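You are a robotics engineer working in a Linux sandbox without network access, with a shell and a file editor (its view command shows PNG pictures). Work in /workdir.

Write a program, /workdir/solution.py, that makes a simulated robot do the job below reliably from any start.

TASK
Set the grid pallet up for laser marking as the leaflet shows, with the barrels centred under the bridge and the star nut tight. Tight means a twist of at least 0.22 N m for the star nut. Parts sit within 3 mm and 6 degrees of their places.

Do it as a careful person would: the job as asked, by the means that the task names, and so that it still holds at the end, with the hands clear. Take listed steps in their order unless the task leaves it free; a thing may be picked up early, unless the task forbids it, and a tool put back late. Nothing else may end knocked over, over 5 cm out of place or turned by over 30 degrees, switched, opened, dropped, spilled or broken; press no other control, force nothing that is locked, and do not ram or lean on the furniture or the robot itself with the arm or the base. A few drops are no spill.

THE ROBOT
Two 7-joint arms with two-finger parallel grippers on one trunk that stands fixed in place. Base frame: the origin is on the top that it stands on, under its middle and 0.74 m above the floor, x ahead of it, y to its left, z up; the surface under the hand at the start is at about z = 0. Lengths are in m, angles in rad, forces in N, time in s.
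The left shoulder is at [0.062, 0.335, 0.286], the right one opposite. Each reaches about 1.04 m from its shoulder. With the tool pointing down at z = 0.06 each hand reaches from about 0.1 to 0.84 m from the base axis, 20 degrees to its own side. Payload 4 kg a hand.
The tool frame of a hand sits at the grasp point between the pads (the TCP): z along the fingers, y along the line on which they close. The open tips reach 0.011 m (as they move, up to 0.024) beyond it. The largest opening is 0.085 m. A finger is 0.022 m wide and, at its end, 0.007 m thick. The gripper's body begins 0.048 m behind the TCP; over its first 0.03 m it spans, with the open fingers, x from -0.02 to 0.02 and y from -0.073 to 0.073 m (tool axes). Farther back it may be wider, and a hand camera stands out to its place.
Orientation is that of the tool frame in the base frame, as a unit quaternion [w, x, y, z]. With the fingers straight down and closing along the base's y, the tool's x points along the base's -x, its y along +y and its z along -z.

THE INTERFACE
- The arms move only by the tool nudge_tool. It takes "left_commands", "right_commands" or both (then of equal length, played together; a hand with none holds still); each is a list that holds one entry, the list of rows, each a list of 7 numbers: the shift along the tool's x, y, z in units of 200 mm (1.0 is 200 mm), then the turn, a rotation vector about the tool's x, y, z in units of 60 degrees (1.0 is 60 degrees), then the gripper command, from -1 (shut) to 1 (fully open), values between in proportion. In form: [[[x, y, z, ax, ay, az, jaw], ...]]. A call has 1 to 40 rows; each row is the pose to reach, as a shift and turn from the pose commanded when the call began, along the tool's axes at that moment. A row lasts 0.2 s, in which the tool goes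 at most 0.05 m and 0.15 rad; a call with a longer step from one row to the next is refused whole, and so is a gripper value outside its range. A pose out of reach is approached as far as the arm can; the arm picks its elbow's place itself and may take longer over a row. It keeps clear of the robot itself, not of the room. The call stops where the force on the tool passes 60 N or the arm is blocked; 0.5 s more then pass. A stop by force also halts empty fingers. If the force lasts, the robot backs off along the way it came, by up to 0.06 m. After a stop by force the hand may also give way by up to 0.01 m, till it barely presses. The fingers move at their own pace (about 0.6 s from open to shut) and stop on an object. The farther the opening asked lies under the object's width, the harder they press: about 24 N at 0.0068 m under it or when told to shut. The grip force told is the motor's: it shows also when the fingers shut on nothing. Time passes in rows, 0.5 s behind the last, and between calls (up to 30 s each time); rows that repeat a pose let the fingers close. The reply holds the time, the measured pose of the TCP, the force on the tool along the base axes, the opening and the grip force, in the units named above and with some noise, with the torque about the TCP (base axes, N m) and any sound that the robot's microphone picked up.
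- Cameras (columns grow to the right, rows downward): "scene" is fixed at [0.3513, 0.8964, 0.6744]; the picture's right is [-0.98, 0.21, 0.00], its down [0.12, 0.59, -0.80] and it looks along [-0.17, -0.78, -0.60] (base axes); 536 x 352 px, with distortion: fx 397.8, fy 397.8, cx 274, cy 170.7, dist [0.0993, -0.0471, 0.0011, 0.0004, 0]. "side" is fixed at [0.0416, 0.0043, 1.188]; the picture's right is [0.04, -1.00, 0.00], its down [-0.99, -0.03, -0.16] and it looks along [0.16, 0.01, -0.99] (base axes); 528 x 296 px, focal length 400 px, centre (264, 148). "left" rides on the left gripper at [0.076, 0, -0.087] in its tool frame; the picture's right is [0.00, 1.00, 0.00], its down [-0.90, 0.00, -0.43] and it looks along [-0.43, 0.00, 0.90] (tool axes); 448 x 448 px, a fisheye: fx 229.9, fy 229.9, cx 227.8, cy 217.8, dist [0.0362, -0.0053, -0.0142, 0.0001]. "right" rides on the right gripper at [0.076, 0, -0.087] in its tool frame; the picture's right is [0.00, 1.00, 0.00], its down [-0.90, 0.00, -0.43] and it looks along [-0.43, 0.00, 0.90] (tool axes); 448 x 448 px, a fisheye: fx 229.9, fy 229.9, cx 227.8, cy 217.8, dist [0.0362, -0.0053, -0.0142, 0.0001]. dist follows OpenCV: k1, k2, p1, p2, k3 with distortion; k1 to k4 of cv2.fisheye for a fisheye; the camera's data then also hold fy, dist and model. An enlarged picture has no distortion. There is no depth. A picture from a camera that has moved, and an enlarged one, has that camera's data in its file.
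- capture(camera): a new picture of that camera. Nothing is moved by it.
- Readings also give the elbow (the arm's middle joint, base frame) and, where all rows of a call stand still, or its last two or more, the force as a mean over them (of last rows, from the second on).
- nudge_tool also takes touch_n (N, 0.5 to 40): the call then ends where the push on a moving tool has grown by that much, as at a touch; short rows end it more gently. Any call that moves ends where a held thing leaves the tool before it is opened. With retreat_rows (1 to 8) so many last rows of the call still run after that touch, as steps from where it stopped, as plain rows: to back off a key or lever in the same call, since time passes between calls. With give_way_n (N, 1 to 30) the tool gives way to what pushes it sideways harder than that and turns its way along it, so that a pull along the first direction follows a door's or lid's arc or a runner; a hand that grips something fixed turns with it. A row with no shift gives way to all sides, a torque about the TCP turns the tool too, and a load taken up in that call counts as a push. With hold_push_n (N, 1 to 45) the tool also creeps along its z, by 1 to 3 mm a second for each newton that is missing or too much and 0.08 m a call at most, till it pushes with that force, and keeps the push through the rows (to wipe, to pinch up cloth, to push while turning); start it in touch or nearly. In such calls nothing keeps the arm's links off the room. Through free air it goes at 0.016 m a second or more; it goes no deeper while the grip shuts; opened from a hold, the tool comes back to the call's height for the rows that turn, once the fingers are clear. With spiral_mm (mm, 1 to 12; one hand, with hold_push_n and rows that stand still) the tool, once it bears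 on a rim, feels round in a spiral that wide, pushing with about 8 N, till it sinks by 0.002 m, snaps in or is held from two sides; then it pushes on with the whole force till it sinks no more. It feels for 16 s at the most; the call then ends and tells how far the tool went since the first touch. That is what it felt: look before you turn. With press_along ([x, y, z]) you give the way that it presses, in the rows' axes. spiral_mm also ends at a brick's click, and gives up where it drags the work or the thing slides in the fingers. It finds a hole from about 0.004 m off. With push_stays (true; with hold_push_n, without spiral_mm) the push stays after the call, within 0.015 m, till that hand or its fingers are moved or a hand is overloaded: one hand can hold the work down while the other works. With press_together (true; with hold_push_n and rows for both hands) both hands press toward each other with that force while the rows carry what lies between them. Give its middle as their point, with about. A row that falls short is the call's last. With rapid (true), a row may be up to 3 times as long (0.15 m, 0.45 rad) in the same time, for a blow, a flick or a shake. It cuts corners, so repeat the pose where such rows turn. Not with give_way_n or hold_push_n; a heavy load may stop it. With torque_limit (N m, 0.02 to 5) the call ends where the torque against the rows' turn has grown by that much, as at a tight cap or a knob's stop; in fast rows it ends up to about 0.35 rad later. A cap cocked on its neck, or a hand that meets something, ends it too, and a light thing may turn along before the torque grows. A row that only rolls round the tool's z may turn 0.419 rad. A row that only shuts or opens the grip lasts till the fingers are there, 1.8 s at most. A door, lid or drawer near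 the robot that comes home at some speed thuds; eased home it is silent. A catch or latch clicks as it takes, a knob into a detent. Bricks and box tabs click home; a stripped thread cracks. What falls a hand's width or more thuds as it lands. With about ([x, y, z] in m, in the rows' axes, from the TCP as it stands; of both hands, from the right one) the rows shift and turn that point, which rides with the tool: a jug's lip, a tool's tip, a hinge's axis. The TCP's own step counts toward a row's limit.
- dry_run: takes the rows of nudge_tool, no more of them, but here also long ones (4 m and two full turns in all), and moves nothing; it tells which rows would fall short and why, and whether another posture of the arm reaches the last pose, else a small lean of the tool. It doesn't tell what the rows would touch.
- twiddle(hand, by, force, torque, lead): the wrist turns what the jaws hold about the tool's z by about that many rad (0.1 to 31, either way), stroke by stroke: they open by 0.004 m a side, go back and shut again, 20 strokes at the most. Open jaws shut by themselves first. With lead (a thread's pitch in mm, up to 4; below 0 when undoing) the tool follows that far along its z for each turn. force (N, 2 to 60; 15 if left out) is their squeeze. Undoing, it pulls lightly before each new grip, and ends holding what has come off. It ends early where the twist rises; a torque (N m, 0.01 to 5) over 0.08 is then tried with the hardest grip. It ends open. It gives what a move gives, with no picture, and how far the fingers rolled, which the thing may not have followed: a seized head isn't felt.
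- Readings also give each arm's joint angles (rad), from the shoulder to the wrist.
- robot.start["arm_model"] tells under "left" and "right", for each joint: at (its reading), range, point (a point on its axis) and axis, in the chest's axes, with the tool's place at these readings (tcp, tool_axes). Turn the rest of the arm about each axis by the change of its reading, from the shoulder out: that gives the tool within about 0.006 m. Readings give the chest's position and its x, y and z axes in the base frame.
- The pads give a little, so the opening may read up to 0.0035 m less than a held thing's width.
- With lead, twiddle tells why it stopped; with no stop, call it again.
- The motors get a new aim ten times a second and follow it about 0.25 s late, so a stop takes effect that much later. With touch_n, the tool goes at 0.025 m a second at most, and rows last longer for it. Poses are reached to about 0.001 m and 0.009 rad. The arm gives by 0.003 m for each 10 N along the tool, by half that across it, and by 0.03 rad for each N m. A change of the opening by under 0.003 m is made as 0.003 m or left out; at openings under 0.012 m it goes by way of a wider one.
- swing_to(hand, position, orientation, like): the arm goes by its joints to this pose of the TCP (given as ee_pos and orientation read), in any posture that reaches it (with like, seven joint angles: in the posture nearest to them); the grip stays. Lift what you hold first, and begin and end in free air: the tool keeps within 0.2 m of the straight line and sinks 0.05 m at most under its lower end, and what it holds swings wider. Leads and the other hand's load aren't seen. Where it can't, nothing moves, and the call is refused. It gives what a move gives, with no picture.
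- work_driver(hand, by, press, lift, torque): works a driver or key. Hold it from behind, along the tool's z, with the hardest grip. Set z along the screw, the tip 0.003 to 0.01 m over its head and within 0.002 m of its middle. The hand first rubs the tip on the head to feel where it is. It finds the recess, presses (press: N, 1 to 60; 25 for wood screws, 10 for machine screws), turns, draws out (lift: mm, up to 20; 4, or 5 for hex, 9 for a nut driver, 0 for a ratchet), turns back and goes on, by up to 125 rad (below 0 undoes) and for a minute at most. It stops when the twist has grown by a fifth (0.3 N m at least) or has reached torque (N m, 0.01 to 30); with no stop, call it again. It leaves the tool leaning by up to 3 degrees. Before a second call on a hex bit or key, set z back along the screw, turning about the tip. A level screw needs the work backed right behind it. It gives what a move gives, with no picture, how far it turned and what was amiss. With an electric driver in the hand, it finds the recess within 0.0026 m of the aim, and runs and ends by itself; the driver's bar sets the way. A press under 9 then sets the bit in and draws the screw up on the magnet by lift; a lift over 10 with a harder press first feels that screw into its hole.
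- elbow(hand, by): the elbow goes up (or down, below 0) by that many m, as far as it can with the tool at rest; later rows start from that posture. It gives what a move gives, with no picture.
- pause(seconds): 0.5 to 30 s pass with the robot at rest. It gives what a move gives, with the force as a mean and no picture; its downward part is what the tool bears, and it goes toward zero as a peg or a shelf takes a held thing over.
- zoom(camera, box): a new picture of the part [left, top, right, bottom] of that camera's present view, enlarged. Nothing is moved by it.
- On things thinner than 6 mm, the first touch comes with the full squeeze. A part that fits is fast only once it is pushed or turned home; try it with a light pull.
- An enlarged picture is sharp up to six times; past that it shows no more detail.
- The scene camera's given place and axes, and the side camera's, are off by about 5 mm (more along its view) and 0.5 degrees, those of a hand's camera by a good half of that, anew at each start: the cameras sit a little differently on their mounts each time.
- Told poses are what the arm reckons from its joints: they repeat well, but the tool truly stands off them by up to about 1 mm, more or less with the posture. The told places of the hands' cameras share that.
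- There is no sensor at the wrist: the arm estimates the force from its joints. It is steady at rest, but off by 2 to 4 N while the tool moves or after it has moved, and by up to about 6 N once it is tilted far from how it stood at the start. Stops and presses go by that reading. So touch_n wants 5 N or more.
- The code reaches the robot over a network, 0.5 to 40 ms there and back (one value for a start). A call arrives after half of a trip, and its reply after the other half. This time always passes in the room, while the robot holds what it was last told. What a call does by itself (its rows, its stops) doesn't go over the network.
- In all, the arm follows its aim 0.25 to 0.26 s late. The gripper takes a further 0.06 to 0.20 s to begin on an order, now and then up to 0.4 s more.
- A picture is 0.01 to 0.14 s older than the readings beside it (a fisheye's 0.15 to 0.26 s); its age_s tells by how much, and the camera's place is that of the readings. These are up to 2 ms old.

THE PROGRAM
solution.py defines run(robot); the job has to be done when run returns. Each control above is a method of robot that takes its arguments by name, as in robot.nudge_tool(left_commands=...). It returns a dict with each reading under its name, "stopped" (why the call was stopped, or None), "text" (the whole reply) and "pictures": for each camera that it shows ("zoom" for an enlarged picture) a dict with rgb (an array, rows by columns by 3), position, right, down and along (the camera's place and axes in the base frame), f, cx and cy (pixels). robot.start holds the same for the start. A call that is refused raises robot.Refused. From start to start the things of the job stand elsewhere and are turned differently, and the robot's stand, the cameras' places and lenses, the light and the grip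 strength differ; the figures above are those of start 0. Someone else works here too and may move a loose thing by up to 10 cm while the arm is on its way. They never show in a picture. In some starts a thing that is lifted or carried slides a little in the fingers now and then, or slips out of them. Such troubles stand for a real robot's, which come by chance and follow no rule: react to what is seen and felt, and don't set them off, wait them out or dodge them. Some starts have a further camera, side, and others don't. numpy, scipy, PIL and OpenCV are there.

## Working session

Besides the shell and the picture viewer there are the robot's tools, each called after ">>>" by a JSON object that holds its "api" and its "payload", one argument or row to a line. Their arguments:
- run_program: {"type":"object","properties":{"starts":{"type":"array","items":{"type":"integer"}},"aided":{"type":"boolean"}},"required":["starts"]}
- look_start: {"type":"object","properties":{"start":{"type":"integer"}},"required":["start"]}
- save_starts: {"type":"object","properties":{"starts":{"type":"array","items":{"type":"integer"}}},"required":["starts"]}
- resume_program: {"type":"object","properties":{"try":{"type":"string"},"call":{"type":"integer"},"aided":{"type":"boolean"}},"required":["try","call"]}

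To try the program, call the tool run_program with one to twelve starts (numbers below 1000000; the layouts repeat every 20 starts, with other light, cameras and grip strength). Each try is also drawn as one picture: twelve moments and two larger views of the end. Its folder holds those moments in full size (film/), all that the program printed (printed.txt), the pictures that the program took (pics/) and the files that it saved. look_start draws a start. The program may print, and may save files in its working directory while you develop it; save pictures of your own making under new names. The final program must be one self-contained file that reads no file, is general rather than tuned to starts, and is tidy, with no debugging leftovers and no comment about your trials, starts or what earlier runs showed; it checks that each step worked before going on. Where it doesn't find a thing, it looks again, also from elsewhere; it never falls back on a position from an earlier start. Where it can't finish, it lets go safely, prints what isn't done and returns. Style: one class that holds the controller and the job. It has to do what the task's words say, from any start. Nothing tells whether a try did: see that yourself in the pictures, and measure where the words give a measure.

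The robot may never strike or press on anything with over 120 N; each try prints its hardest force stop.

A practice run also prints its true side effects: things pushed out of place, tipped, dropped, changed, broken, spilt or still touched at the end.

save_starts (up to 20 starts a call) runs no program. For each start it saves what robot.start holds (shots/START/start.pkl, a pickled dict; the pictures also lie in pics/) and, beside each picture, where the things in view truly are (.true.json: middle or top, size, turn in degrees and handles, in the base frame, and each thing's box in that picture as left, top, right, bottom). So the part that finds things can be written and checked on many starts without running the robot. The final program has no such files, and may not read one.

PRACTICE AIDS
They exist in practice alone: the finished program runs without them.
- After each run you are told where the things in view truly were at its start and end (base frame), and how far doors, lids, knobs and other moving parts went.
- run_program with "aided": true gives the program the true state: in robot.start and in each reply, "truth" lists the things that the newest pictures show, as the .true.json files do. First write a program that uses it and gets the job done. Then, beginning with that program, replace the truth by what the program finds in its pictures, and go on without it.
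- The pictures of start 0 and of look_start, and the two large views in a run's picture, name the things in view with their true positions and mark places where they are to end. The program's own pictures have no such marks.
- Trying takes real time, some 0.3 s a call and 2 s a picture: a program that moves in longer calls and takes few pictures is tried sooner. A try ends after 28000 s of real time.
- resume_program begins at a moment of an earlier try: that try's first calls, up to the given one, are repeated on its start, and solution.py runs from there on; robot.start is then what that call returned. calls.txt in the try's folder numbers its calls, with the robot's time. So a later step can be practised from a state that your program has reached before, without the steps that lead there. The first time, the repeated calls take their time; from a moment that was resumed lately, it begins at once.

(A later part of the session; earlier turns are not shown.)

```bash
cd /workdir; sed -n 430,850p src/d_job.py
```

```text
        self.by_tint = HOLES[np.argsort(np.median(tints, axis=0))]      # from blue to red

    def vacant(self, kind, pose):
        """Whether a thing could rest here, beside or upon all that is known."""
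        middle, bottom = apply(pose, kind.middle), bottom_of(kind, pose)
        free = box_distance(middle[None], packed(self.keep_out + self.tall + self.on_bench())).min()
        borne = box_distance(np.array([(*middle[:2], bottom)]), packed(self.on_bench())).min()
        return free > min(kind.half) / 2 - 0.002 and (borne < 0.012 or bottom < kind.stand + 0.005)

    def identify(self, kind, point, again=True):
        """Looks closely at a place; gives the share of a part's edges seen there, and its pose."""
        size = np.linalg.norm(kind.half) + 0.01
        pictures = self.screened(self.look_about(point, 0.125, point + circle(size / MM, 0)), point)
        solid = packed([(shift(z=-0.001) @ pose, *sizes) for pose, *sizes in self.on_bench()])
        options = [locate(pictures, kind, point, solid)]
        for hole in apply(self.pallet[pictures[0].hand], HOLES) if kind is PIN else []:
            if np.hypot(*(hole - point)[:2]) < 0.012:
                options.append(fit(pictures, PIN, shift(*hole) @ shift(z=-SOCKET), shift(*hole),
                                   np.zeros(6), np.repeat([0.0005, 0.01], 3)))
        share, pose = max(((share * self.vacant(kind, pose), pose) for pose, share in options),
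                          key=lambda option: option[0])
        middle = apply(pose, kind.middle)
        if again and share > 0.28 and np.hypot(*(middle - point)[:2]) > 0.02:
            return self.identify(kind, middle, False)
        return share, pose

    def seek(self, kind, pictures, centre, reach, hint=None):
        """Looks closely at the likeliest places of a missing part in these pictures, and lists it."""
        rests = [shift(z=height) @ rest for rest in kind.rests for height in {0, kind.stand, 0.02, 0.04}]
        found = [(score, apply(pose, kind.middle)) for score, pose in search(pictures, kind, rests, centre, reach)
                 if self.vacant(kind, pose)]
        places = []
        for score, point in sorted(found + [(0.6, hint)] * (hint is not None), key=lambda place: -place[0]):
            if all(np.hypot(*(point - other)[:2]) > 0.02 for _, other in places):
                doubts = sum(sought is kind and np.hypot(*(point - other)[:2]) < 0.02
                             for sought, other in self.doubts)
                places.append((score - 0.15 * doubts, point))
        best = 0.36, None
        for _, point in sorted(places, key=lambda place: -place[0])[:5]:
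            self.doubts.append((kind, point))
            best = max(best, self.identify(kind, point), key=lambda option: option[0])
            if best[0] > 0.45:
                break
        if best[1] is not None:
            self.things.insert(0, loose_part(kind, best[1]))
            self.things[0].sure = best[0] > 0.45

    def lose(self, thing, point=None):
        """Strikes a part from the list and looks for it where it was thought to be and round a point."""
        self.things = [other for other in self.things if other is not thing]
        point = middle_of(thing) if point is None else point
        self.seek(thing.kind, self.look_about(point, CRUISE), point[:2], (0.18, 0.18), middle_of(thing))

    def measure(self, thing, pictures, span=0.008):
        """Tells whether the pictures show a part about where it was thought to lie, and corrects that.

        Several views also tell its height and its tilt.
        """
        kind, middle = thing.kind, middle_of(thing)
        yaw = 0 if kind.axle is not None and abs(thing.pose[2, :3] @ kind.axle) > 0.9 else min(
            0.008 / max(kind.half), 0.3)
        height, tilt = (0.002, 0.02) if len(pictures) > 1 else (0.0002, 0.002)
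        pose, share = fit(self.screened(pictures, middle, thing), kind, thing.pose, shift(*middle),
                          (span, span, 0, 0, 0, yaw), (0.02, 0.02, height, tilt, tilt, yaw + 0.001))
        if share > 0.4:
            thing.pose = pose
        return share > 0.4

    def examine(self, thing):
        """Measures a part from three sides."""
        points = around(thing.kind, thing.pose)
        return self.measure(thing, self.look_about(middle_of(thing), CRUISE, points), WIDELY)

    # -------------------------------------------------------------------------------- planning

    def cost(self, hand, pose, width, openings, obstacles):
        """How awkward it is to take or leave a part at this pose, and the best opening for it."""
        way = [pose, shift(z=0.012) @ pose, shift(z=0.035) @ pose, hover(pose),
               lifted(pose, CRUISE), lifted(hover(pose), CRUISE)]
        room = min(self.joint_room(hand, pose) for pose in way[:1] + way[3:])
        if room < 0 or pose[2, 3] + tip_reach(width) * pose[2, 2] - 0.011 * abs(pose[2, 0]) < 0.0005:
            return np.inf, None
        best, shut = (np.inf, None), self.gaps(hand, way[:1], hand_balls(width), obstacles)
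        for rank, extra in enumerate(openings):
            opening = min(width + extra, OPEN)
            gaps = np.minimum(self.gaps(hand, way, hand_balls(opening), obstacles), shut)
            crowding = (np.clip(1 - gaps / 0.01, 0, 1) ** 2).sum() + 3000 * max(-gaps.min(), 0)
            best = min(best, (crowding + 0.4 * rank, opening))
            if crowding < 0.4 or shut.min() < -0.005:
                break
        return best[0] + max(1 - room / 0.4, 0) ** 2, best[1]

    def grips(self, thing, jaws, leans):
        """Ways to hold a part: (cost for being lopsided, tool pose, that pose seen from the part, width)."""
        up = thing.pose[2, :3]
        shifts = [(aside, higher) for aside, higher in SHIFTS if higher < 0.003 or not thing.kind.rounding]
        for rank, jaw in enumerate(jaws):
            spots = [spot for spot in jaw.spots if thing.turns or spot[2] == jaw.spots[0][2]]
            for axis in jaw.axes[np.abs(jaw.axes @ up) < (0.1 if thing.flat else 0.72)]:
                pose = levelled(thing.kind, thing.pose, up - (axis @ up) * axis)
                from_part, (x, y, _) = np.linalg.inv(pose), pose[:3, :3] @ axis
                for spot, lean, (aside, higher) in itertools.product(spots, leans, shifts):
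                    point = apply(pose, spot) + aside * np.array([-y, x, 0])
                    point[2] = (max(point[2] - 0.006, 0.0008) + higher
                                + 0.006 * np.cos(lean) + 0.011 * abs(np.sin(lean)))
                    tool = hand_pose(point, np.arctan2(x, -y), lean) @ shift(z=0.006 - tip_reach(jaw.width))
                    grip = from_part @ tool
                    cost = (3 * abs(lean) + 40 * abs(spot[0]) + 150 * higher + 300 * abs(aside)
                            + 6 * abs(axis @ up) + 0.5 * rank + (500 * shallow(thing.kind, grip, jaw.width)) ** 2)
                    yield cost, tool, grip, jaw.width

    def best_release(self, hand, grip, width, goals, obstacles):
        """The cheapest of these poses to bring a part to that is held so: (cost, pose)."""
        best = np.inf, None
        for goal in upright_for(grip, goals):
            pose = goal @ grip
            cost = 0.1 * abs(self.posture(hand, pose)[5]) + abs(lean_of(pose))
            if cost < best[0]:
                cost += self.cost(hand, pose, width, (0.012, 0.006), obstacles)[0]
                best = min(best, (cost, goal), key=lambda option: option[0])
        return best

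    def plan(self, thing, goals, jaws, leans=LEANS):
        """The cheapest way to move a part to one of the goals, which are given for each hand."""
        obstacles = {hand: self.obstacles(hand, but=thing) for hand in HANDS}
        body = packed(boxes_of(thing.kind, np.eye(4)))
        best, limit = SimpleNamespace(cost=HOPELESS), HOPELESS
        for lopsided, pose, grip, width in sorted(self.grips(thing, jaws, leans), key=lambda grip: grip[0]):
            if lopsided > limit:
                break
            palm = np.array([ball for ball in hand_balls(width) if ball[3] > 0.015])
            if (not len(upright_for(grip, goals["left"]))
                    or (box_distance(apply(grip, palm[:, :3]), body).min(axis=1) < palm[:, 3]).any()):
                continue
            for hand in HANDS:
                cost, opening = self.cost(hand, pose, width, (0.02, 0.012, 0.006), obstacles[hand])
                away = step_between(self.tool(hand), hover(pose))
                cost += lopsided + 0.5 * min(np.linalg.norm(away[:3]), 0.6) + 0.1 * np.linalg.norm(away[3:])
                if cost < best.cost:
                    leaving, goal = self.best_release(hand, grip, width, goals[hand], obstacles[hand])
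                    if cost + leaving < best.cost:
                        best = SimpleNamespace(cost=cost + leaving, hand=hand, pick=pose, grip=grip,
                                               width=width, opening=opening, goal=goal, step=None)
                        limit = (lopsided + best.cost) / 2
        return best

    def free_spots(self, hand, thing, turns):
        """Poses on the bare mat near a part, so many quarter turns from upright, that are easy to get at."""
        kind = thing.kind
        points = np.array([(x, self.centre[1] + y, 0.015)
                           for x in np.arange(0.12, 0.53, 0.02) for y in np.arange(-0.46, 0.47, 0.02)])
        room = box_distance(points, self.obstacles(hand, but=thing)).min(axis=1) - max(kind.half)
        reach = np.abs(np.hypot(*(points - self.shoulder[hand])[:, :2].T) - 0.44)
        merit = (np.minimum(room, 0.06) - np.maximum(reach - 0.14, 0)
                 - 0.05 * np.hypot(*(points - middle_of(thing))[:, :2].T))
        spot, yaws = points[merit.argmax()], np.arange(0, 6.28, np.pi / 8)
        if turns == thing.turns > 0:        # the hand leans best across the line from its shoulder
            yaws = yaws[np.abs(np.cos(yaws - np.arctan2(*(spot - self.shoulder[hand])[1::-1]))) < 0.4]
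        return np.vstack([shift(*spot[:2]) @ turn("z", yaw) @ rest @ kind.same for yaw in yaws
                          for rest, left in zip(kind.rests, kind.turns) if left == turns])

    def next_move(self, thing, step):
        """The plan that takes a part to its place, or else to the mat, nearer to upright if it can."""
        kind, options = thing.kind, []
        if thing.flat and not thing.turns:
            plan = self.plan(thing, {hand: self.pallet[hand] @ step.place @ kind.same for hand in HANDS},
                             kind.jaws[:1], LEANS[:1] if kind is NUT else LEANS)
            plan.step = step
            options.append((plan.cost - 4 * step.tries, plan))
        for turns in range(max(thing.turns - 1, 0), thing.turns + 1):
            if not options or options[0][0] > 8 * bool(thing.turns) + 2:
                plan = self.plan(thing, {hand: self.free_spots(hand, thing, turns) for hand in HANDS}, kind.jaws)
                options.append((plan.cost + 8 * (turns == thing.turns > 0), plan))
        options = [option for option in options if option[1].cost < HOPELESS]
        return min(options, key=lambda option: option[0], default=(0, None))[1]

    # -------------------------------------------------------------------------------- handling

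    def holds(self, hand, width):
        return -0.005 < self.readings[hand + "_width"] - width < 0.003

    def take(self, thing, step):
        """Goes to a part, measures it and grips it; gives the plan for it, or None."""
        kind, measured = thing.kind, None
        sure, thing.sure = thing.sure, False
        for _ in range(5):
            plan = self.next_move(thing, step)
            if plan is None:
                self.lose(thing)
                return None
            hand, above = plan.hand, hover(plan.pick)
            if measured == hand and close_to(self.tool(hand), above, 0.02, 0.4):
                break
            self.opening[hand] = min(plan.width + 0.03, OPEN)
            if not self.travel(hand, above):
                return None
            measured = hand
            if not self.measure(thing, [self.look(hand, around(kind, thing.pose))]) and not sure:
                self.lose(thing)
                return None
        self.opening[hand] = plan.opening
        top = apply(thing.pose, kind.corners)[:, 2].max()
        self.settle(hand, shift(z=np.clip(top - plan.pick[2, 3] + 0.034, 0.012, 0.06)) @ plan.pick, 0.0006)
        deeper = min(shallow(kind, plan.grip, plan.width), 0.004)
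        if self.lower(hand, plan.pick[2, 3] - deeper, 0.003, 8) < 0.003 + deeper:
            self.set_jaws(hand, 0.0)
            thing.grip, thing.width = plan.grip @ np.linalg.inv(plan.pick) @ self.tool(hand), plan.width
            if self.holds(hand, plan.width):
                self.held, thing.hand = thing, hand
                self.measure_grip(hand, lifted=False)
                return plan
            self.set_jaws(hand, plan.opening)
        self.slide(hand, shift(z=0.04) @ self.tool(hand))
        self.lose(thing)
        return None

    def measure_grip(self, hand, lifted=True):
        """Sees how the held part sits in the fingers; once lifted, it may have slid and tilted."""
        tool, thing = self.tool(hand), self.held
        expected = tool @ np.linalg.inv(thing.grip)
        corners = around(thing.kind, expected)
        picture = self.look(hand, np.vstack([corners, corners - (0, 0, 0.008 * lifted)]))
        pads = shift(*apply(tool, (0, 0, tip_reach(thing.width) - 0.006))) @ turn("z", heading(tool))
        span, trust = (0.003, 0.002, 0, 0, 0, 0), (0.003, 0.002, 0.0001, 0.002, 0.002, 0.005)
        if lifted:
            span, trust = (0.004, 0.001, 0.008, 0, 0.15, 0), (0.0005, 0.001, 0.003, 0.002, 0.015, 0.005)
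        pose, share = fit([picture], thing.kind, expected, pads, span, trust)
        if share > 0.3:
            thing.grip = np.linalg.inv(pose) @ tool

    def measure_goal(self, hand, goal):
        """Where a goal on the pallet is, by the holes that the camera sees round the held part."""
        pallet = self.pallet[hand]
        near = HOLES[np.hypot(*(apply(pallet, HOLES) - goal[:3, 3])[:, :2].T) < 0.07]
        picture = self.look(hand, apply(pallet, near))
        picture.blinds += boxes_of(self.held.kind, self.tool(hand) @ np.linalg.inv(self.held.grip))
        picture.blinds += [box for thing in self.things if thing.placed
                           for box in boxes_of(thing.kind, thing.pose)]
        seen, share = fit([picture], PALLET, pallet, shift(*goal[:3, 3]), (0.002, 0.002, 0, 0, 0, 0),
                          (0.002, 0.002, 0.001, 0.003, 0.003, 0.01))
        return seen @ np.linalg.inv(pallet) @ goal if share > 0.3 else goal

    def set_down(self, hand, goal, step=None):
        """Carries the held part over a goal and lowers it by touch; tells whether it got there."""
        thing, rims = self.held, step.rims if step else []
        entry = max(rims, default=0.005)
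        slack = 0.01 if thing.kind is NUT else min(rims, default=0.016) / 2
        self.slide(hand, shift(z=0.02) @ self.tool(hand), 0.008)
        if not (self.holds(hand, thing.width) and self.travel(hand, shift(z=entry + 0.02) @ goal @ thing.grip)):
            return False
        for _ in range(3):
            if not self.holds(hand, thing.width):
                break
            self.measure_grip(hand)
            seen = self.measure_goal(hand, goal) if step else goal
            seat = seen @ thing.grip
            self.settle(hand, shift(z=entry + 0.006) @ seat, 0.0003 if step else 0.001)
            if not self.holds(hand, thing.width):
                break
            over = self.lower(hand, seat[2, 3] - 0.008, 0.002, 6) - 0.008
            if over > slack and all(abs(over - rim) > 0.005 for rim in rims):
                over = self.lower(hand, seat[2, 3] - 0.008, 0.002, 14) - 0.008
            elif over > slack:
                tool = self.tool(hand)
                self.follow(hand, [tool] * 2, hold_push_n=10, spiral_mm=3,
                            press_along=(-tool[2, :3]).tolist())
                over = self.lower(hand, seat[2, 3] - 0.008, 0.002, 6) - 0.008
            if over < slack:
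                vars(thing).update(vars(loose_part(thing.kind, seen)))
                return self.holds(hand, thing.width)
            self.slide(hand, shift(z=entry + 0.02 - over) @ self.tool(hand), 0.005)
        return False

    def let_go(self, hand):
        """Opens the fingers as far as there is room and backs off to look."""
        tool, thing = self.tool(hand), self.held
        opening = self.cost(hand, tool, thing.width, (0.012, 0.006), self.obstacles(hand))[1]
        self.set_jaws(hand, opening or thing.width + 0.006)
        self.held = None
        self.slide(hand, shift(z=0.035) @ tool, 0.01)
        self.opening[hand] = min(thing.width + 0.03, OPEN)
        self.slide(hand, hover(tool))

    def lay_aside(self, hand):
        """Sets the held part down on the mat, as low as the fingers allow; tells whether it got there."""
        thing, obstacles = self.held, self.obstacles(hand)
        spots = self.free_spots(hand, thing, thing.turns)
        for height in (0.0, 0.004, 0.008, 0.014):
            _, goal = self.best_release(hand, thing.grip, thing.width, shift(z=height) @ spots, obstacles)
            if goal is not None:
                return self.set_down(hand, goal)
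        return False

    def recover(self, hand, goal):
        """Looks for the part that has left the fingers: at its goal if that is near, else all round."""
        thing, tool = self.held, self.tool(hand)
        self.held, self.shaken = None, True
        self.slide(hand, lifted(tool, CRUISE))
        self.opening[hand] = OPEN
        vars(thing).update(vars(loose_part(thing.kind, goal)))
        point = middle_of(thing)
        if (thing.kind is NUT or apart(tool, goal @ thing.grip) > 0.04 or not self.examine(thing)
                or np.linalg.norm(middle_of(thing) - point) > 0.002):
            self.lose(thing, tool[:3, 3])

    def tighten(self, hand):
        """Screws the held nut down until its twist rises to the torque asked, and lets go of it."""
        tight = any("torque" in (self.call("twiddle", hand=hand, by=31, torque=0.33, lead=1.25)["stopped"] or "")
                    for _ in range(5))
        high = (self.tool(hand) @ np.linalg.inv(self.held.grip))[2, 3] - self.held.pose[2, 3]
        self.let_go(hand)
        if not tight or high > 0.004:
            raise RuntimeError("the star nut could not be screwed down tight")

    # ------------------------------------------------------------------------------- the steps

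    def steps(self):
        """The leaflet's steps. rims are the heights over its place at which a part may catch."""
        blue, red = self.by_tint[:2], self.by_tint[-2:]
        vee, nest = (shift(*pair.mean(axis=0)) @ turn("z", np.arctan2(*(pair[1] - pair[0])[1::-1]))
                     for pair in (red, blue))
        stud = apply(self.pallet["left"], red.mean(axis=0))
        self.low.append(rod(stud, (*stud[:2], STUD_TOP - 0.004), 0.004))
        steps = [(PIN, shift(*hole) @ shift(z=-SOCKET), [SOCKET]) for hole in (*red, *blue)]
        steps += [(VEE, vee, [STUD_TOP - TOP, 0.018]), (NEST, nest, [0.018]),
                  (TAG, nest @ shift(z=0.022), [])]
        steps += [(BARREL, vee @ shift(x, 0, 0.033) @ turn("z", np.pi / 2), []) for x in (0.03, -0.03)]
        steps += [(BRIDGE, vee @ shift(z=0.033), [STUD_TOP - TOP - 0.042]),
                  (NUT, vee @ shift(z=0.052), [STUD_TOP - TOP - 0.052])]
        return [SimpleNamespace(kind=kind, place=place, rims=rims, thing=None, tries=0)
                for kind, place, rims in steps]

    def sits(self, thing, step):
        """Whether a part lies well within what the job allows of its place."""
        miss = step_between(self.pallet["left"] @ step.place @ shift(*thing.kind.middle),
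                            thing.pose @ shift(*thing.kind.middle))
        askew = abs(np.sin(heading(thing.pose) - heading(self.pallet["left"] @ step.place)))
        return (not thing.turns and np.hypot(*miss[:2]) < 0.0023 and abs(miss[2]) < 0.004
                and (askew < 0.07 or thing.kind.period < np.pi))

    def work_on(self, step):
        """Brings a step one move nearer to being done."""
        kind = step.kind
        loose = [thing for thing in self.things if thing.kind is kind and not thing.placed]
        if not loose:
            self.seek(kind, self.look_round(), self.centre, BENCH)
            return
        thing = loose[0]
        if kind is not NUT and self.sits(thing, step):
            step.thing, thing.placed = thing, True
            return
        plan = self.take(thing, step)
        if plan is None:
            return
        hand, there = plan.hand, self.set_down(plan.hand, plan.goal, plan.step)
        if there and plan.step and kind is NUT:
            self.tighten(hand)
            step.thing = thing
        elif there or self.holds(hand, thing.width) and self.lay_aside(hand):
            self.let_go(hand)
            if not (self.measure(thing, [self.look(hand, around(kind, thing.pose))], 0.004)
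                    or self.examine(thing)):
                self.lose(thing)
        elif self.holds(hand, thing.width):
            raise RuntimeError(f"the {kind.name} cannot be set down")
        else:
            self.recover(hand, plan.goal)

    def review(self, steps):
        """Looks again at the parts that merely lie in their places, and reopens the steps of strays."""
        steps = [step for step in steps if step.thing and step.kind in (TAG, BARREL, BRIDGE)]
        self.shaken = False
        if not steps:
            return
        points = np.vstack([around(step.kind, step.thing.pose) for step in steps])
        pictures = self.look_about((points.min(axis=0) + points.max(axis=0)) / 2, CRUISE, points)
        for step in steps:
            thing = step.thing
            if not (self.measure(thing, pictures, WIDELY) and self.sits(thing, step)):
                if not (self.examine(thing) and self.sits(thing, step)):
                    step.thing, thing.placed = None, False
                    self.lose(thing)

    def run(self):
        steps = []
        try:
            self.find_bench()
            steps = self.steps()
            while not all(step.thing for step in steps):
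                step = next(step for step in steps if not step.thing)
                step.tries += 1
                if step.tries > 14:
                    raise RuntimeError(f"the {step.kind.name} could not be put in its place")
                self.work_on(step)
                if self.shaken or step is steps[-3] and step.thing:
                    self.review(steps)
        except (RuntimeError, self.robot.Refused) as trouble:
            missing = [step.kind.name for step in steps if not step.thing]
            print(f"Not done: {trouble}. Still to be set up: {', '.join(missing) or 'everything'}.")
        self.withdraw()

    def withdraw(self):
        """Lets go of what is still held and takes the hands clear."""
        try:
            if self.held:
                hand = self.held.hand
                if not self.lay_aside(hand):
                    self.lower(hand, 0.0, 0.005, 6)
                self.set_jaws(hand, self.held.width + 0.006)
                self.held = None
            for hand in HANDS:
                self.park(hand)
        except self.robot.Refused as trouble:
            print("The hands could not be taken clear:", trouble)


def run(robot):
    PalletJob(robot).run()
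```

```bash
cd /workdir; cat dbg.py x_slip.py sm.py lg.sh ed.py
```

```text
# ===== dev only
import pickle as _pk, time as _tm, sys as _sys
np.set_printoptions(precision=1,suppress=True,linewidth=200)
_J=[None]; _FITS=[]; _TRUTH={}; _SEEK=[]; _Q=[0]
_F=open('log.txt','w')
def _log(*a): print('%6.1f'%_J[0].readings['clock'],*a,file=_F,flush=True)
def _yaw(P): return np.degrees(heading(P))
def _desc(k,P): return '%s yaw %.1f tilt %.1f'%(apply(P,k.middle)*1e3,_yaw(P),np.degrees(np.arccos(np.clip(P[2,2],-1,1))))
def _true(k,P,tr):
    tr=[t for t in tr or [] if t['name']==k.name]
    if not tr: return ''
    t=min(tr,key=lambda t:np.linalg.norm(apply(P,k.middle)-t['centre']))
    return '| true %s yaw %s tilt %s'%(np.array(t['centre'])*1e3,t['yaw'],t['tilt'])
def _pk1(p): return dict(data=p.data,pose=p.pose,gain=_J[0].gain[p.hand],blinds=p.blinds,hand=p.hand)
_fit0=fit
def fit(pictures,kind,guess,frame,span,trust):
    P,sh=_fit0(pictures,kind,guess,frame,span,trust)
    if _Q[0]: return P,sh
    st=step_between(frame,P@np.linalg.inv(guess)@frame)*1e3
    _log('   fit#%d'%len(_FITS),kind.name[-6:],'x%d'%len(pictures) if len(pictures)>1 else '','share %.2f'%sh,'step',st,'' if kind is PALLET else _desc(kind,P)+_true(kind,P,_TRUTH.get('t')))
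    _FITS.append(dict(_pk1(pictures[0]),all=[_pk1(p) for p in pictures],kind=kind.name,guess=guess,frame=frame,span=span,trust=trust,P=P,share=sh,truth=_TRUTH.get('t'),clock=_J[0].readings['clock']))
    return P,sh
_loc0=locate
def locate(pictures,kind,centre,solid):
    _Q[0]=1; P,sh=_loc0(pictures,kind,centre,solid); _Q[0]=0
    _log('   locate#%d'%len(_FITS),kind.name[-6:],'at',centre*1e3,'share %.2f'%sh,_desc(kind,P)+_true(kind,P,_TRUTH.get('t')))
    _FITS.append(dict(_pk1(pictures[0]),all=[_pk1(p) for p in pictures],kind=kind.name,centre=centre,solid=solid,P=P,share=sh,truth=_TRUTH.get('t'),clock=_J[0].readings['clock']))
    return P,sh
class _R:
    def __init__(s,r): s.r=r; s.start=r.start; s.Refused=r.Refused
    def __getattr__(s,n):
        def f(**kw):
            r=getattr(s.r,n)(**kw)
            if r.get('truth') and n in('zoom','capture'): _TRUTH['t']=r['truth']['things'] if isinstance(r['truth'],dict) else r['truth']
            o={k:v for k,v in kw.items() if 'commands' not in k and k not in('position','orientation','like')}
            if n=='twiddle' or 'spiral_mm' in kw: h=kw.get('hand') or ('left' if 'left_commands' in kw else 'right'); _log('  ',n,np.array(r[h+'_ee_pos'])*1e3,'F',r[h+'_wrist_force'],'w %.1f'%(r[h+'_width']*1e3),(r['stopped'] or '')[:75],[(k[-14:],v) for k,v in r.items() if 'since' in k or 'rolled' in k or 'sound' in k])
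            elif n=='nudge_tool' and (r['stopped'] or 'touch_n' in kw or 'sound' in r['text'].lower()):
                h='left' if 'left_commands' in kw else 'right'
                _log('   nudge',o,'->',(r['stopped'] or '').replace('stopped in ','').replace('the force on the tool changed by as much as was asked','TOUCH').split(';')[0],np.array(r[h+'_ee_pos'])*1e3,'F',r[h+'_wrist_force'],'w %.1f'%(r[h+'_width']*1e3),[l for l in r['text'].split('\n') if 'sound' in l.lower()] or '')
            return r
        return f
def _wrap(name,after,before=None):
    f0=getattr(PalletJob,name)
    def f(s,*a,**k):
        if before: before(s,a)
        t=_tm.process_time(); r=f0(s,*a,**k); after(s,a,k,r,_tm.process_time()-t); return r
    setattr(PalletJob,name,f)
def _parts(s): return ' '.join('%s%s%s'%(x.kind.name.split()[-1][:2],np.int32(middle_of(x)*1e3),'' if not x.turns and x.flat else 'T%d%s'%(x.turns,'' if x.flat else 't')) for x in s.things if not x.placed)
_wrap('next_move',lambda s,a,k,r,t:_log('  NOPLAN',a[0].kind.name) if r is None else _log('  plan',a[0].kind.name,'FINAL' if r.step else 'DETOUR %s'%(r.goal[:2,3]*1e3),'cost %.1f'%r.cost,r.hand,'lean %.2f>%.2f'%(lean_of(r.pick),lean_of(r.goal@r.grip)),'w %d open %d'%(r.width*1e3,r.opening*1e3),'grip',r.grip[:3,3]*1e3,'q7 %.1f'%s.posture(r.hand,r.pick)[5],'%.1f'%s.posture(r.hand,r.goal@r.grip)[5],'cpu %.1f'%t))
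_wrap('find_bench',lambda s,a,k,r,t:_log('parts',_parts(s)))
def _sk(s,a): _SEEK.append(dict(kind=a[0].name,pics=[_pk1(p) for p in a[1]],centre=a[2],reach=a[3],truth=_TRUTH.get('t'),boxes=s.on_bench(),out=s.keep_out+s.tall,pallet=s.pallet,clock=s.readings['clock'])); _log('SEEK#%d'%(len(_SEEK)-1),a[0].name,'truth',[(np.int32(np.array(t['centre'])*1e3).tolist(),t['yaw'],t['tilt']) for t in _TRUTH.get('t') or [] if t['name']==a[0].name])
_wrap('seek',lambda s,a,k,r,t:_log('   sought',_parts(s)[:60]),_sk)
_wrap('travel',lambda s,a,k,r,t:(r and np.linalg.norm(s.elbow(a[0],a[1])-s.readings[a[0]+'_elbow'])<0.2) or _log('  TRAVEL',a[0],r,step_between(s.tool(a[0]),a[1])*1e3,'elbow z %.2f off %.2f'%(s.readings[a[0]+'_elbow'][2],np.linalg.norm(s.elbow(a[0],a[1])-s.readings[a[0]+'_elbow']))))
_wrap('settle',lambda s,a,k,r,t:_log('   settle',step_between(s.tool(a[0]),a[1])*1e3))
_wrap('lower',lambda s,a,k,r,t:_log('   lower left %.1f'%(r*1e3)))
_wrap('set_jaws',lambda s,a,k,r,t:_log('   jaws %.1f -> %.1f'%(a[1]*1e3,s.readings[a[0]+'_width']*1e3),'N',s.readings[a[0]+'_finger_force']))
_wrap('work_on',lambda s,a,k,r,t:a[0].thing and _log('PUT',a[0].kind.name,'tries',a[0].tries))
_wrap('recover',lambda s,a,k,r,t:0,lambda s,a:_log('SLIP',s.held.kind.name,'tool',s.tool(a[0])[:3,3]*1e3))
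_wrap('lose',lambda s,a,k,r,t:0,lambda s,a:_log('LOST',a[0].kind.name,'at',middle_of(a[0])*1e3))
_wrap('lay_aside',lambda s,a,k,r,t:0,lambda s,a:_log('ASIDE',s.held.kind.name))
_wrap('review',lambda s,a,k,r,t:0,lambda s,a:_log('REVIEW'))
_wrap('tighten',lambda s,a,k,r,t:0,lambda s,a:_log('   seat z %.1f'%((s.held.pose[2,3]+(s.tool(a[0])-s.tool(a[0])@np.linalg.inv(s.held.grip))[2,3])*1e3)))
def _dump(): _pk.dump(_FITS,open('fits.pkl','wb')); _pk.dump(_SEEK,open('seek.pkl','wb'))
def run(robot):
    j=PalletJob(_R(robot)); _J[0]=j
    try: j.run()
    except Exception:
        import traceback; traceback.print_exc(file=_sys.stdout)
    _dump()

def run(robot):
    j=PalletJob(_R(robot)); _J[0]=j
    rng=np.random.default_rng(int(abs(robot.start['left_ee_pos'][0])*1e4)+int(robot.start['pictures']['left']['rgb'].sum()))
    PROB={'locating pin':.2,'vee block':.4,'plate nest':.4,'blank tag':.5,'sensor barrel':.45,'clamp bridge':.5,'star nut':.5}
    done=set(); tr0=PalletJob.travel; f0=PalletJob.follow; st={'armed':False}
    sd0=PalletJob.set_down
    def set_down(s,hand,goal,step=None):
        st['armed']=step is not None and id(step) not in done and rng.random()<PROB[s.held.kind.name]
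        if step is not None: done.add(id(step))
        return sd0(s,hand,goal,step)
    def travel(s,hand,goal):
        st['in']=st['armed'] and s.held is not None and s.held.hand==hand; return tr0(s,hand,goal)
    def follow(s,hand,poses,**o):
        if not(st['armed'] and s.held and s.held.hand==hand and sys._getframe(1).f_code.co_name=='travel'): return f0(s,hand,poses,**o)
        st['armed']=False; n=len(poses); k=int(min(rng.integers(max(n//3,2),n+2),n-1))
        if k>30: f0(s,hand,poses[:k-20]); poses=poses[k-20:]; k=20
        tool=s.tool(hand); P=(list(poses)+[poses[-1]]*2)[:k+2]
        rows=[[*(step_between(tool,p)/np.repeat([.2,np.pi/3],3)).tolist(),-1 if i<k-1 else 1] for i,p in enumerate(P)]
        s.call('nudge_tool',**{hand+'_commands':[rows]}); s.set_jaws(hand,0.0)
        _log('INJECT',s.held.kind.name,'row',k,'of',n); return False
    PalletJob.set_down=set_down; PalletJob.follow=follow
    try: j.run()
    except Exception:
        import traceback; traceback.print_exc(file=_sys.stdout)
    _dump()
sys=_sys
# summary of runs: python3 sm.py 018 [-v]
import sys,glob,re
for f in sorted(glob.glob('runs/%s*/log.txt'%sys.argv[1]),key=lambda f:int(f.split('start')[1].split('/')[0])):
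    L=open(f).read().split('\n'); ev=[]; el=0
    for l in L:
        w=l.split()
        if len(w)<2: continue
        if w[1]=='TRAVEL' and w[3]=='True': el=max(el,float(w[-1])); continue
        if w[1]=='TRAVEL' and 'INJECT' in ev[-1:][0:1].__repr__(): continue
        if w[1] in('SLIP','LOST','ASIDE','TRAVEL','NOPLAN','INJECT'): ev.append('%s:%s@%d'%(w[1],w[3][:3] if w[1]!='TRAVEL' else w[3],float(w[0])))
        elif w[1]=='plan' and 'DETOUR' in l and not (ev and ev[-1].startswith('DET')): ev.append('DET@%d'%float(w[0]))
        elif w[1]=='nudge_tool': ev.append('SPIRAL@%d'%float(w[0]))
        elif w[1].startswith('locate'): ev.append('loc'+re.search(r'share (\S+)',l)[1][1:])
        elif '-l' in sys.argv and w[1].startswith('fit') and float(re.search(r'share (\S+)',l)[1])<0.42: ev.append('low:%s%s%s'%(w[1][3:],w[2][-3:],re.search(r'share (\S+)',l)[1][1:]))
        elif w[1]=='nudge' and "'touch_n': 14" in l: ev.append('PUSH@%d'%float(w[0]))
        elif w[1]=='nudge' and 'touch_n' not in l: ev.append('STOP@%d'%float(w[0]))
    n=sum(l.split()[1:2]==['PUT'] for l in L); pr=open(f.replace('log.txt','printed.txt')).read().strip()
    print(f.split('/')[1],'put',n,'elb',el,'t',L[-2].split()[0],' '.join(ev),pr[-300:])
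#!/bin/bash
# lg.sh run from to
f=$(ls /workdir/runs/$1/log.txt); awk -v a=${2:-0} -v b=${3:-99999} '$1+0>=a && $1+0<=b' $f | grep -v -E "settle|jaws|lower left" | sed -E "s/ +/ /g; s/\[ /[/g; s/\{'touch_n': ([0-9]+)\}/t\1/; s/ \((left|right) hand\)//; s/ t [0-9.]+$//" | cut -c1-${4:-210}
class Ed:
    def __init__(s,f): s.f=f; s.s=open(f).read()
    def rep(s,a,b,cnt=1):
        assert s.s.count(a)==cnt,(a,s.s.count(a)); s.s=s.s.replace(a,b)
    def between(s,a,b,new):
        assert s.s.count(a)==1,(a,s.s.count(a))
        i=s.s.index(a); j=s.s.index(b,i); s.s=s.s[:i]+new+s.s[j:]
    def save(s): open(s.f,'w').write(s.s)
```

```bash
cd /workdir; ./lg.sh 024_start124 600 900 | grep -v "pallet share" | grep -v "TRAVEL.*True" | head -90; ls runs/024_start124 runs/024_start124/film
```

```text
 601.0 nudge t8 -> [120.7 142.4 29.1] F [0.6, 0.6, 1.0] w 60.1 
 606.3 fit#59 block share 0.86 step [-0.6 -1.1 -0. 0. 0.3 1.5] [121.4 141.4 13.7] yaw -89.4 tilt 0.0| true [120. 142. 14.] yaw -89.0 tilt 0
 613.4 fit#60 block share 0.80 step [0.5 -0.1 -0.5 0. 5.7 0.7] [391. -140. 119.7] yaw -89.9 tilt 0.3| true [390. -139. 120.] yaw -90.0 tilt 0
 620.0 nudge t6 -> row 39: TOUCH [389.6 -140.7 49.3] F [1.7, 0.2, -2.1] w 40.0 
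 632.9 fit#62 block share 0.82 step [-0.6 -0.7 -0.1 0.4 0. 2. ] [390.1 -141. 33.9] yaw -89.8 tilt 0.0| true [389. -140. 34.] yaw -90.0 tilt 0
 632.9 PUT vee block tries 4
 632.9 plan plate nest FINAL cost 1.1 left lean -0.00>-0.00 w 38 open 57 grip [0. 0. 27.5] q7 -0.3 0.5 cpu 0.1
 643.3 fit#63 e nest share 0.73 step [-2.6 1.1 0.1 -0. 0. 31.3] [370.4 287.1 13.3] yaw 13.5 tilt 0.0| true [371. 287. 13.] yaw -167.0 tilt 0
 643.3 plan plate nest FINAL cost 0.9 left lean -0.00>-0.00 w 38 open 57 grip [-0. 0. 27.5] q7 -0.4 0.5 cpu 0.1
 646.5 nudge t8 -> [370.4 287.2 27.3] F [0.4, 1.8, -1.0] w 58.5 
 651.6 fit#64 e nest share 0.62 step [0.1 -0.6 0. -0. 0.2 1.7] [370.6 286.5 13.3] yaw 13.6 tilt 0.0| true [371. 287. 13.] yaw -167.0 tilt 0
 658.5 fit#65 e nest share 0.70 step [-0.4 0.2 0.4 -0.2 5. -0.1] [310.3 -80.8 70.1] yaw -89.7 tilt 0.4| true [310. -82. 70.] yaw 90.0 tilt 0
 664.7 nudge t6 -> row 16: TOUCH [310.6 -79.7 47.4] F [0.3, 0.8, 1.8] w 38.0 
 672.9 fit#67 e nest share 0.66 step [-0.1 1.2 -0. -0.4 -0.1 0.7] [310.2 -78.2 33.2] yaw -89.7 tilt 0.0| true [310. -81. 33.] yaw 90.0 tilt 0
 672.9 PUT plate nest tries 2
 672.9 plan blank tag FINAL cost 1.7 left lean -0.12>-0.12 w 50 open 70 grip [-1.8 0. 16.8] q7 0.4 0.7 cpu 0.1
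 677.5 fit#68 nk tag share 0.86 step [-0.4 0.7 0.3 0.7 -0.1 25.3] [286.6 -359.3 15.8] yaw -88.5 tilt 0.0| true [286. -359. 16.] yaw -89.0 tilt 0
 677.5 plan blank tag FINAL cost 1.4 left lean -0.12>-0.12 w 50 open 70 grip [-1.8 0. 16.8] q7 0.3 0.7 cpu 0.1
 679.3 nudge t8 -> [286.6 -357.6 31.2] F [0.4, 1.1, -0.6] w 70.5 
 684.1 fit#69 nk tag share 0.88 step [-0.4 -0.2 0. 0. -1. -0. ] [286.3 -358.9 15.9] yaw -88.6 tilt 0.0| true [286. -359. 16.] yaw -89.0 tilt 0
 689.7 INJECT blank tag row 10 of 15
 689.7 TRAVEL left False [-44.8 2.7 1.1 -0.1 -1.7 4.2] elbow z 0.58 off 0.13
 689.7 SLIP blank tag tool [313.5 -123.3 90.3]
 691.0 LOST blank tag at [310.5 -80.3 43.5]
 712.9 SEEK#3 blank tag truth [([314, -196, 22], -89.0, 0)]
 726.9 locate#70 nk tag at [313.5 -197.3 21.5] share 0.82 [313.6 -196. 22.1] yaw -88.8 tilt 2.0| true [314. -196. 22.] yaw -89.0 tilt 0
 726.9 sought ta[313 -195 21] nu[79 -131 12] ba[291 -499 18] ba[
 726.9 REVIEW
 726.9 plan blank tag FINAL cost 5.0 right lean -0.00>-0.00 w 50 open 70 grip [-0. 0. 21.7] q7 2.0 -0.8 cpu 1.1
 733.4 fit#71 nk tag share 0.88 step [-0.2 0.6 -0.2 -1.2 -0. -2.3] [313.4 -195.4 21.3] yaw -88.9 tilt 0.1| true [314. -196. 22.] yaw -89.0 tilt 0
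 733.4 plan blank tag FINAL cost 5.2 right lean -0.00>0.00 w 50 open 70 grip [0. 0. 21.7] q7 2.0 -0.8 cpu 1.0
 737.1 nudge t8 -> [314. -195.4 38. ] F [1.7, -0.2, 0.1] w 70.5 
 741.9 fit#72 nk tag share 0.78 step [-0.6 -0.4 0. -0.1 -0.8 0.3] [312.9 -194.8 21.3] yaw -88.9 tilt 0.1| true [313. -196. 22.] yaw -89.0 tilt 0
 750.9 fit#73 nk tag share 0.94 step [-0. -0.3 0.2 -0.1 -0.9 -1.7] [310.1 -80.2 69.1] yaw 89.7 tilt 0.2| true [309. -79. 69.] yaw 90.0 tilt 0
 756.2 nudge t6 -> row 8: TOUCH [309.2 -79.5 65.3] F [0.6, 0.5, 0.8] w 49.9 
 762.9 fit#75 nk tag share 0.75 step [-1.2 0.4 0.1 0.4 0. 3.1] [309.8 -80.1 43.9] yaw 90.2 tilt 0.0| true [309. -79. 46.] yaw 90.0 tilt 2
 762.9 PUT blank tag tries 3
 762.9 plan sensor barrel FINAL cost 3.8 right lean -0.12>-0.12 w 18 open 38 grip [28.1 0. 21.1] q7 2.7 0.7 cpu 0.9
 774.1 fit#76 barrel share 0.76 step [-0.4 1.1 -0. -0. -0.2 -118.9] [290.6 -498.9 18. ] yaw 0.1 tilt 0.0| true [290. -499. 18.] yaw -90.0 tilt 90
 774.1 plan sensor barrel FINAL cost 3.7 right lean -0.12>-0.12 w 18 open 38 grip [28.1 0. 21.1] q7 2.7 0.7 cpu 0.8
 777.6 nudge t8 -> [319.5 -499.1 39.4] F [1.2, -0.8, 1.2] w 38.0 
 781.8 fit#77 barrel share 0.77 step [-0.4 -0.5 -0. -0. 0.2 2.8] [290.9 -498.5 18. ] yaw 0.3 tilt 0.0| true [290. -499. 18.] yaw -90.0 tilt 90
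 788.3 INJECT sensor barrel row 13 of 28
 788.3 TRAVEL right False [-177.5 5. -50.5 173.4 4. -1444.5] elbow z 0.66 off 0.14
 788.3 SLIP sensor barrel tool [387.2 -349.8 69.4]
 789.8 LOST sensor barrel at [390.3 -170.1 53. ]
 803.1 SEEK#4 sensor barrel truth [([290, -447, 18], -90.0, 90), ([372, -409, 9], -13.0, 90)]
 817.1 locate#78 barrel at [373.2 -409.8 9. ] share 0.53 [372.4 -409.2 9.9] yaw 77.3 tilt 4.7| true [372. -409. 9.] yaw -13.0 tilt 90
 817.1 sought ba[372 -409 9] nu[79 -131 12] ba[291 -445 18] br[
 817.1 REVIEW
 843.4 fit#79 nk tag share 0.92 step [0.6 0.6 -0.7 -1.2 11.4 -5.3] [310.3 -77.6 45.1] yaw 90.1 tilt 1.5| true [309. -79. 46.] yaw 90.0 tilt 2
 843.4 fit#80 nk tag share 0.70 step [-0.8 -0.1 -0.1 0.4 -3.5 -0.2] [308.9 -78.4 45.7] yaw 90.4 tilt 1.6| true [309. -79. 46.] yaw 90.0 tilt 2
 843.4 fit#81 nk tag share 0.89 step [-0. -1.6 -0.6 8.9 -10.3 0.1] [309.6 -79.9 45.2] yaw 90.4 tilt 2.1| true [309. -79. 46.] yaw 90.0 tilt 2
 843.4 fit#82 nk tag x3 share 0.84 step [-0.1 1.9 1.9 25.3 -4.1 3.4] [309.7 -78.3 45.8] yaw 90.4 tilt 1.5| true [309. -79. 46.] yaw 90.0 tilt 2
 843.4 plan sensor barrel FINAL cost 3.8 right lean -0.12>-0.12 w 18 open 38 grip [28.1 0. 21.1] q7 2.1 0.7 cpu 1.5
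 855.2 fit#83 barrel share 0.56 step [-0.1 0.2 0. 0.1 -0. 0.5] [372.3 -409. 9. ] yaw 77.3 tilt 0.0| true [372. -409. 9.] yaw -13.0 tilt 90
 855.2 plan sensor barrel FINAL cost 3.5 right lean -0.12>-0.12 w 18 open 38 grip [28.1 0. 21.1] q7 2.1 0.7 cpu 1.4
 859.2 nudge t8 -> [378.2 -381.5 30.2] F [1.0, 0.4, 0.8] w 38.5 
 863.7 fit#84 barrel share 0.52 step [-0. -1.5 -0. -0. 0.1 3.9] [370.9 -408.7 9. ] yaw 77.6 tilt 0.0| true [372. -409. 9.] yaw -13.0 tilt 90
 870.1 fit#85 barrel share 0.75 step [0.4 0. -1.8 -0. 7.3 -1.7] [388.8 -169.7 76.1] yaw -179.7 tilt 0.1| true [389. -169. 77.] yaw 90.0 tilt 92
 876.1 nudge t6 -> row 9: TOUCH [361.7 -169.3 75.2] F [2.6, -1.8, 0.7] w 17.7 
 883.1 fit#87 barrel share 0.72 step [-0.1 -0.5 -0.1 0. -0. -1.4] [389.8 -171. 53.1] yaw -180.0 tilt 0.0| true [390. -170. 53.] yaw 90.0 tilt 90
 883.1 PUT sensor barrel tries 3
 883.1 plan sensor barrel FINAL cost 3.7 right lean 0.12>0.12 w 18 open 38 grip [28.1 0. 21.1] q7 -0.3 -2.3 cpu 0.7
 887.9 fit#88 barrel share 0.80 step [-1.1 -1.8 -0. -0. -0. -119.6] [289.9 -447.8 18. ] yaw 0.1 tilt 0.0| true [290. -447. 18.] yaw -90.0 tilt 90
 887.9 plan sensor barrel FINAL cost 3.5 right lean 0.12>0.12 w 18 open 38 grip [28.1 0. 21.1] q7 -0.3 -2.3 cpu 0.6
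 890.4 nudge t8 -> [318.1 -447.7 39. ] F [2.8, -0.7, 1.0] w 37.7 
 894.9 fit#89 barrel share 0.78 step [-1. -0.8 -0. 0. -0.9 -0. ] [289. -448.6 17.9] yaw 0.1 tilt 0.1| true [290. -448. 18.] yaw -90.0 tilt 90
runs/024_start124:
calls.txt
film
film.png
fits.pkl
log.txt
pics
printed.txt
seek.pkl
solution.py

runs/024_start124/film:
00_0s.png
01_47s.png
02_96s.png
03_147s.png
04_220s.png
05_307s.png
06_482s.png
07_673s.png
08_832s.png
09_972s.png
10_1201s.png
11_1453s.png
```

```bash
cd /workdir; grep -h "nk tag x3" runs/0{18,19,20,21,22,23,24}*/log.txt | sed -E 's/ +/ /g' | cut -c1-200 | awk '{print}' | head -70
```

```text
 474.4 fit#58 nk tag x3 share 0.93 step [-0.4 0.6 -0.6 1.1 7.1 0.2] [310.1 71.1 44.7] yaw -90.0 tilt 0.4| true [310. 71. 44.] yaw -90.0 tilt 0
 526.1 fit#55 nk tag x3 share 0.92 step [-0.2 -0.8 0.3 9.2 -7.3 0.5] [308.8 19.6 44.7] yaw -89.9 tilt 0.7| true [310. 20. 44.] yaw -90.0 tilt 0
 649.6 fit#64 nk tag x3 share 0.92 step [ 0.4 0.5 0.2 3.7 4.2 -0.8] [310.2 120.2 45. ] yaw -90.1 tilt 0.3| true [310. 120. 44.] yaw -90.0 tilt 0
 610.9 fit#61 nk tag x3 share 0.88 step [ 0.1 0. 0.1 -5.6 -9.8 5. ] [310.4 20.1 43.7] yaw -88.8 tilt 0.7| true [310. 19. 44.] yaw -89.0 tilt 0
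 726.7 fit#69 nk tag x3 share 0.88 step [ 0. 0. -0.2 -0.1 1. -0.8] [310.5 20.1 43.4] yaw -88.8 tilt 0.6| true [310. 19. 44.] yaw -89.0 tilt 0
 833.0 fit#79 nk tag x3 share 0.86 step [ 0. -0.4 0.2 1.6 -3.4 0. ] [310.5 19.8 43.6] yaw -88.8 tilt 0.8| true [310. 19. 44.] yaw -89.0 tilt 0
 570.4 fit#59 nk tag x3 share 0.36 step [ 7.1 -11.6 2.7 -50.7 -35. -5.5] [317.1 8.5 46.2] yaw -90.5 tilt 3.5| true [317. -33. 48.] yaw -90.0 tilt 4
1358.5 fit#98 nk tag x3 share 0.79 step [ -0.7 0.4 0.9 7.9 -16.4 -2.2] [309.6 20.3 44.2] yaw 89.6 tilt 1.0| true [310. 21. 44.] yaw 90.0 tilt 0
1120.0 fit#80 nk tag x3 share 0.69 step [ 0.2 0.2 0.4 -7.3 -23.3 1.3] [ 309.7 -179.1 43.8] yaw 90.3 tilt 1.4| true [ 310. -180. 44.] yaw 90.0 tilt 0
1199.4 fit#91 nk tag x3 share 0.76 step [ 0.4 -0.1 0.2 -1.6 -3.8 1.7] [ 310.1 -179.2 43.9] yaw 90.4 tilt 1.6| true [ 310. -180. 44.] yaw 90.0 tilt 0
1311.5 fit#102 nk tag x3 share 0.77 step [ 0.2 -0.8 0. 11.7 1.1 -3.5] [ 310.3 -180. 44. ] yaw 90.2 tilt 1.5| true [ 310. -180. 44.] yaw 90.0 tilt 0
1223.2 fit#101 nk tag x3 share 0.84 step [ -0.1 -0.1 -0. 6.4 -14.1 4.8] [310.8 -80.2 43.7] yaw -90.3 tilt 0.9| true [311. -81. 44.] yaw -90.0 tilt 0
1402.6 fit#116 nk tag x3 share 0.86 step [ 0. -0.2 -0. 1.7 -2. 0.4] [310.8 -80.4 43.7] yaw -90.3 tilt 1.0| true [311. -81. 44.] yaw -90.0 tilt 0
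 986.1 fit#100 nk tag x3 share 0.91 step [ 1.1 -0.5 0.8 -2.7 -3. 8.6] [260.7 -30.6 44.5] yaw -89.5 tilt 0.2| true [260. -31. 44.] yaw -90.0 tilt 0
1085.1 fit#116 nk tag x3 share 0.91 step [ 0. 0.1 0.1 1.6 -3. 0.5] [260.8 -30.5 44.6] yaw -89.5 tilt 0.3| true [260. -31. 44.] yaw -90.0 tilt 0
 703.9 fit#77 nk tag x3 share 0.94 step [ 0.3 -0.1 0.5 -8.8 -7.3 2.5] [260.2 69.6 44.1] yaw -89.6 tilt 0.7| true [260. 69. 44.] yaw -90.0 tilt 0
 942.7 fit#99 nk tag x3 share 0.94 step [-0.5 0.1 -0.1 -0.4 -2. -9. ] [259.7 69.7 44. ] yaw -90.2 tilt 0.8| true [260. 69. 44.] yaw -91.0 tilt 0
1125.8 fit#118 nk tag x3 share 0.94 step [-0.1 -0.2 -0.2 2.4 0.6 -0.6] [259.6 69.5 43.8] yaw -90.2 tilt 0.7| true [260. 69. 44.] yaw -91.0 tilt 0
1500.7 fit#148 nk tag x3 share 0.93 step [ 0.1 0.2 -0.1 -1.4 -0.2 0.5] [259.7 69.7 43.7] yaw -90.2 tilt 0.7| true [260. 69. 44.] yaw -91.0 tilt 0
 843.4 fit#82 nk tag x3 share 0.84 step [-0.1 1.9 1.9 25.3 -4.1 3.4] [309.7 -78.3 45.8] yaw 90.4 tilt 1.5| true [309. -79. 46.] yaw 90.0 tilt 2
 948.4 fit#94 nk tag x3 share 0.91 step [ -0.2 -0.6 0.8 17.7 -16.7 -4.2] [309.4 -78.9 46.7] yaw 90.2 tilt 2.8| true [309. -79. 46.] yaw 90.0 tilt 2
 995.0 fit#107 nk tag x3 share 0.90 step [-0. -0. 0.2 4.1 -8. -1.4] [309.4 -78.9 46.8] yaw 90.1 tilt 3.2| true [309. -79. 46.] yaw 90.0 tilt 2
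1135.3 fit#125 nk tag x3 share 0.91 step [-0.1 0.2 -0.3 -0.8 3.1 1.2] [309.3 -78.8 46.5] yaw 90.2 tilt 3.1| true [309. -79. 46.] yaw 90.0 tilt 2
 931.5 fit#103 nk tag x3 share 0.94 step [ 0.1 -0.2 0. -0. 0.6 2.8] [310.3 70.2 43.9] yaw -89.8 tilt 0.0| true [310. 70. 44.] yaw -90.0 tilt 0
1018.4 fit#118 nk tag x3 share 0.93 step [-0. -0. -0. -1.9 -2.3 -0.5] [310.2 70.2 43.8] yaw -89.9 tilt 0.2| true [310. 70. 44.] yaw -90.0 tilt 0
```

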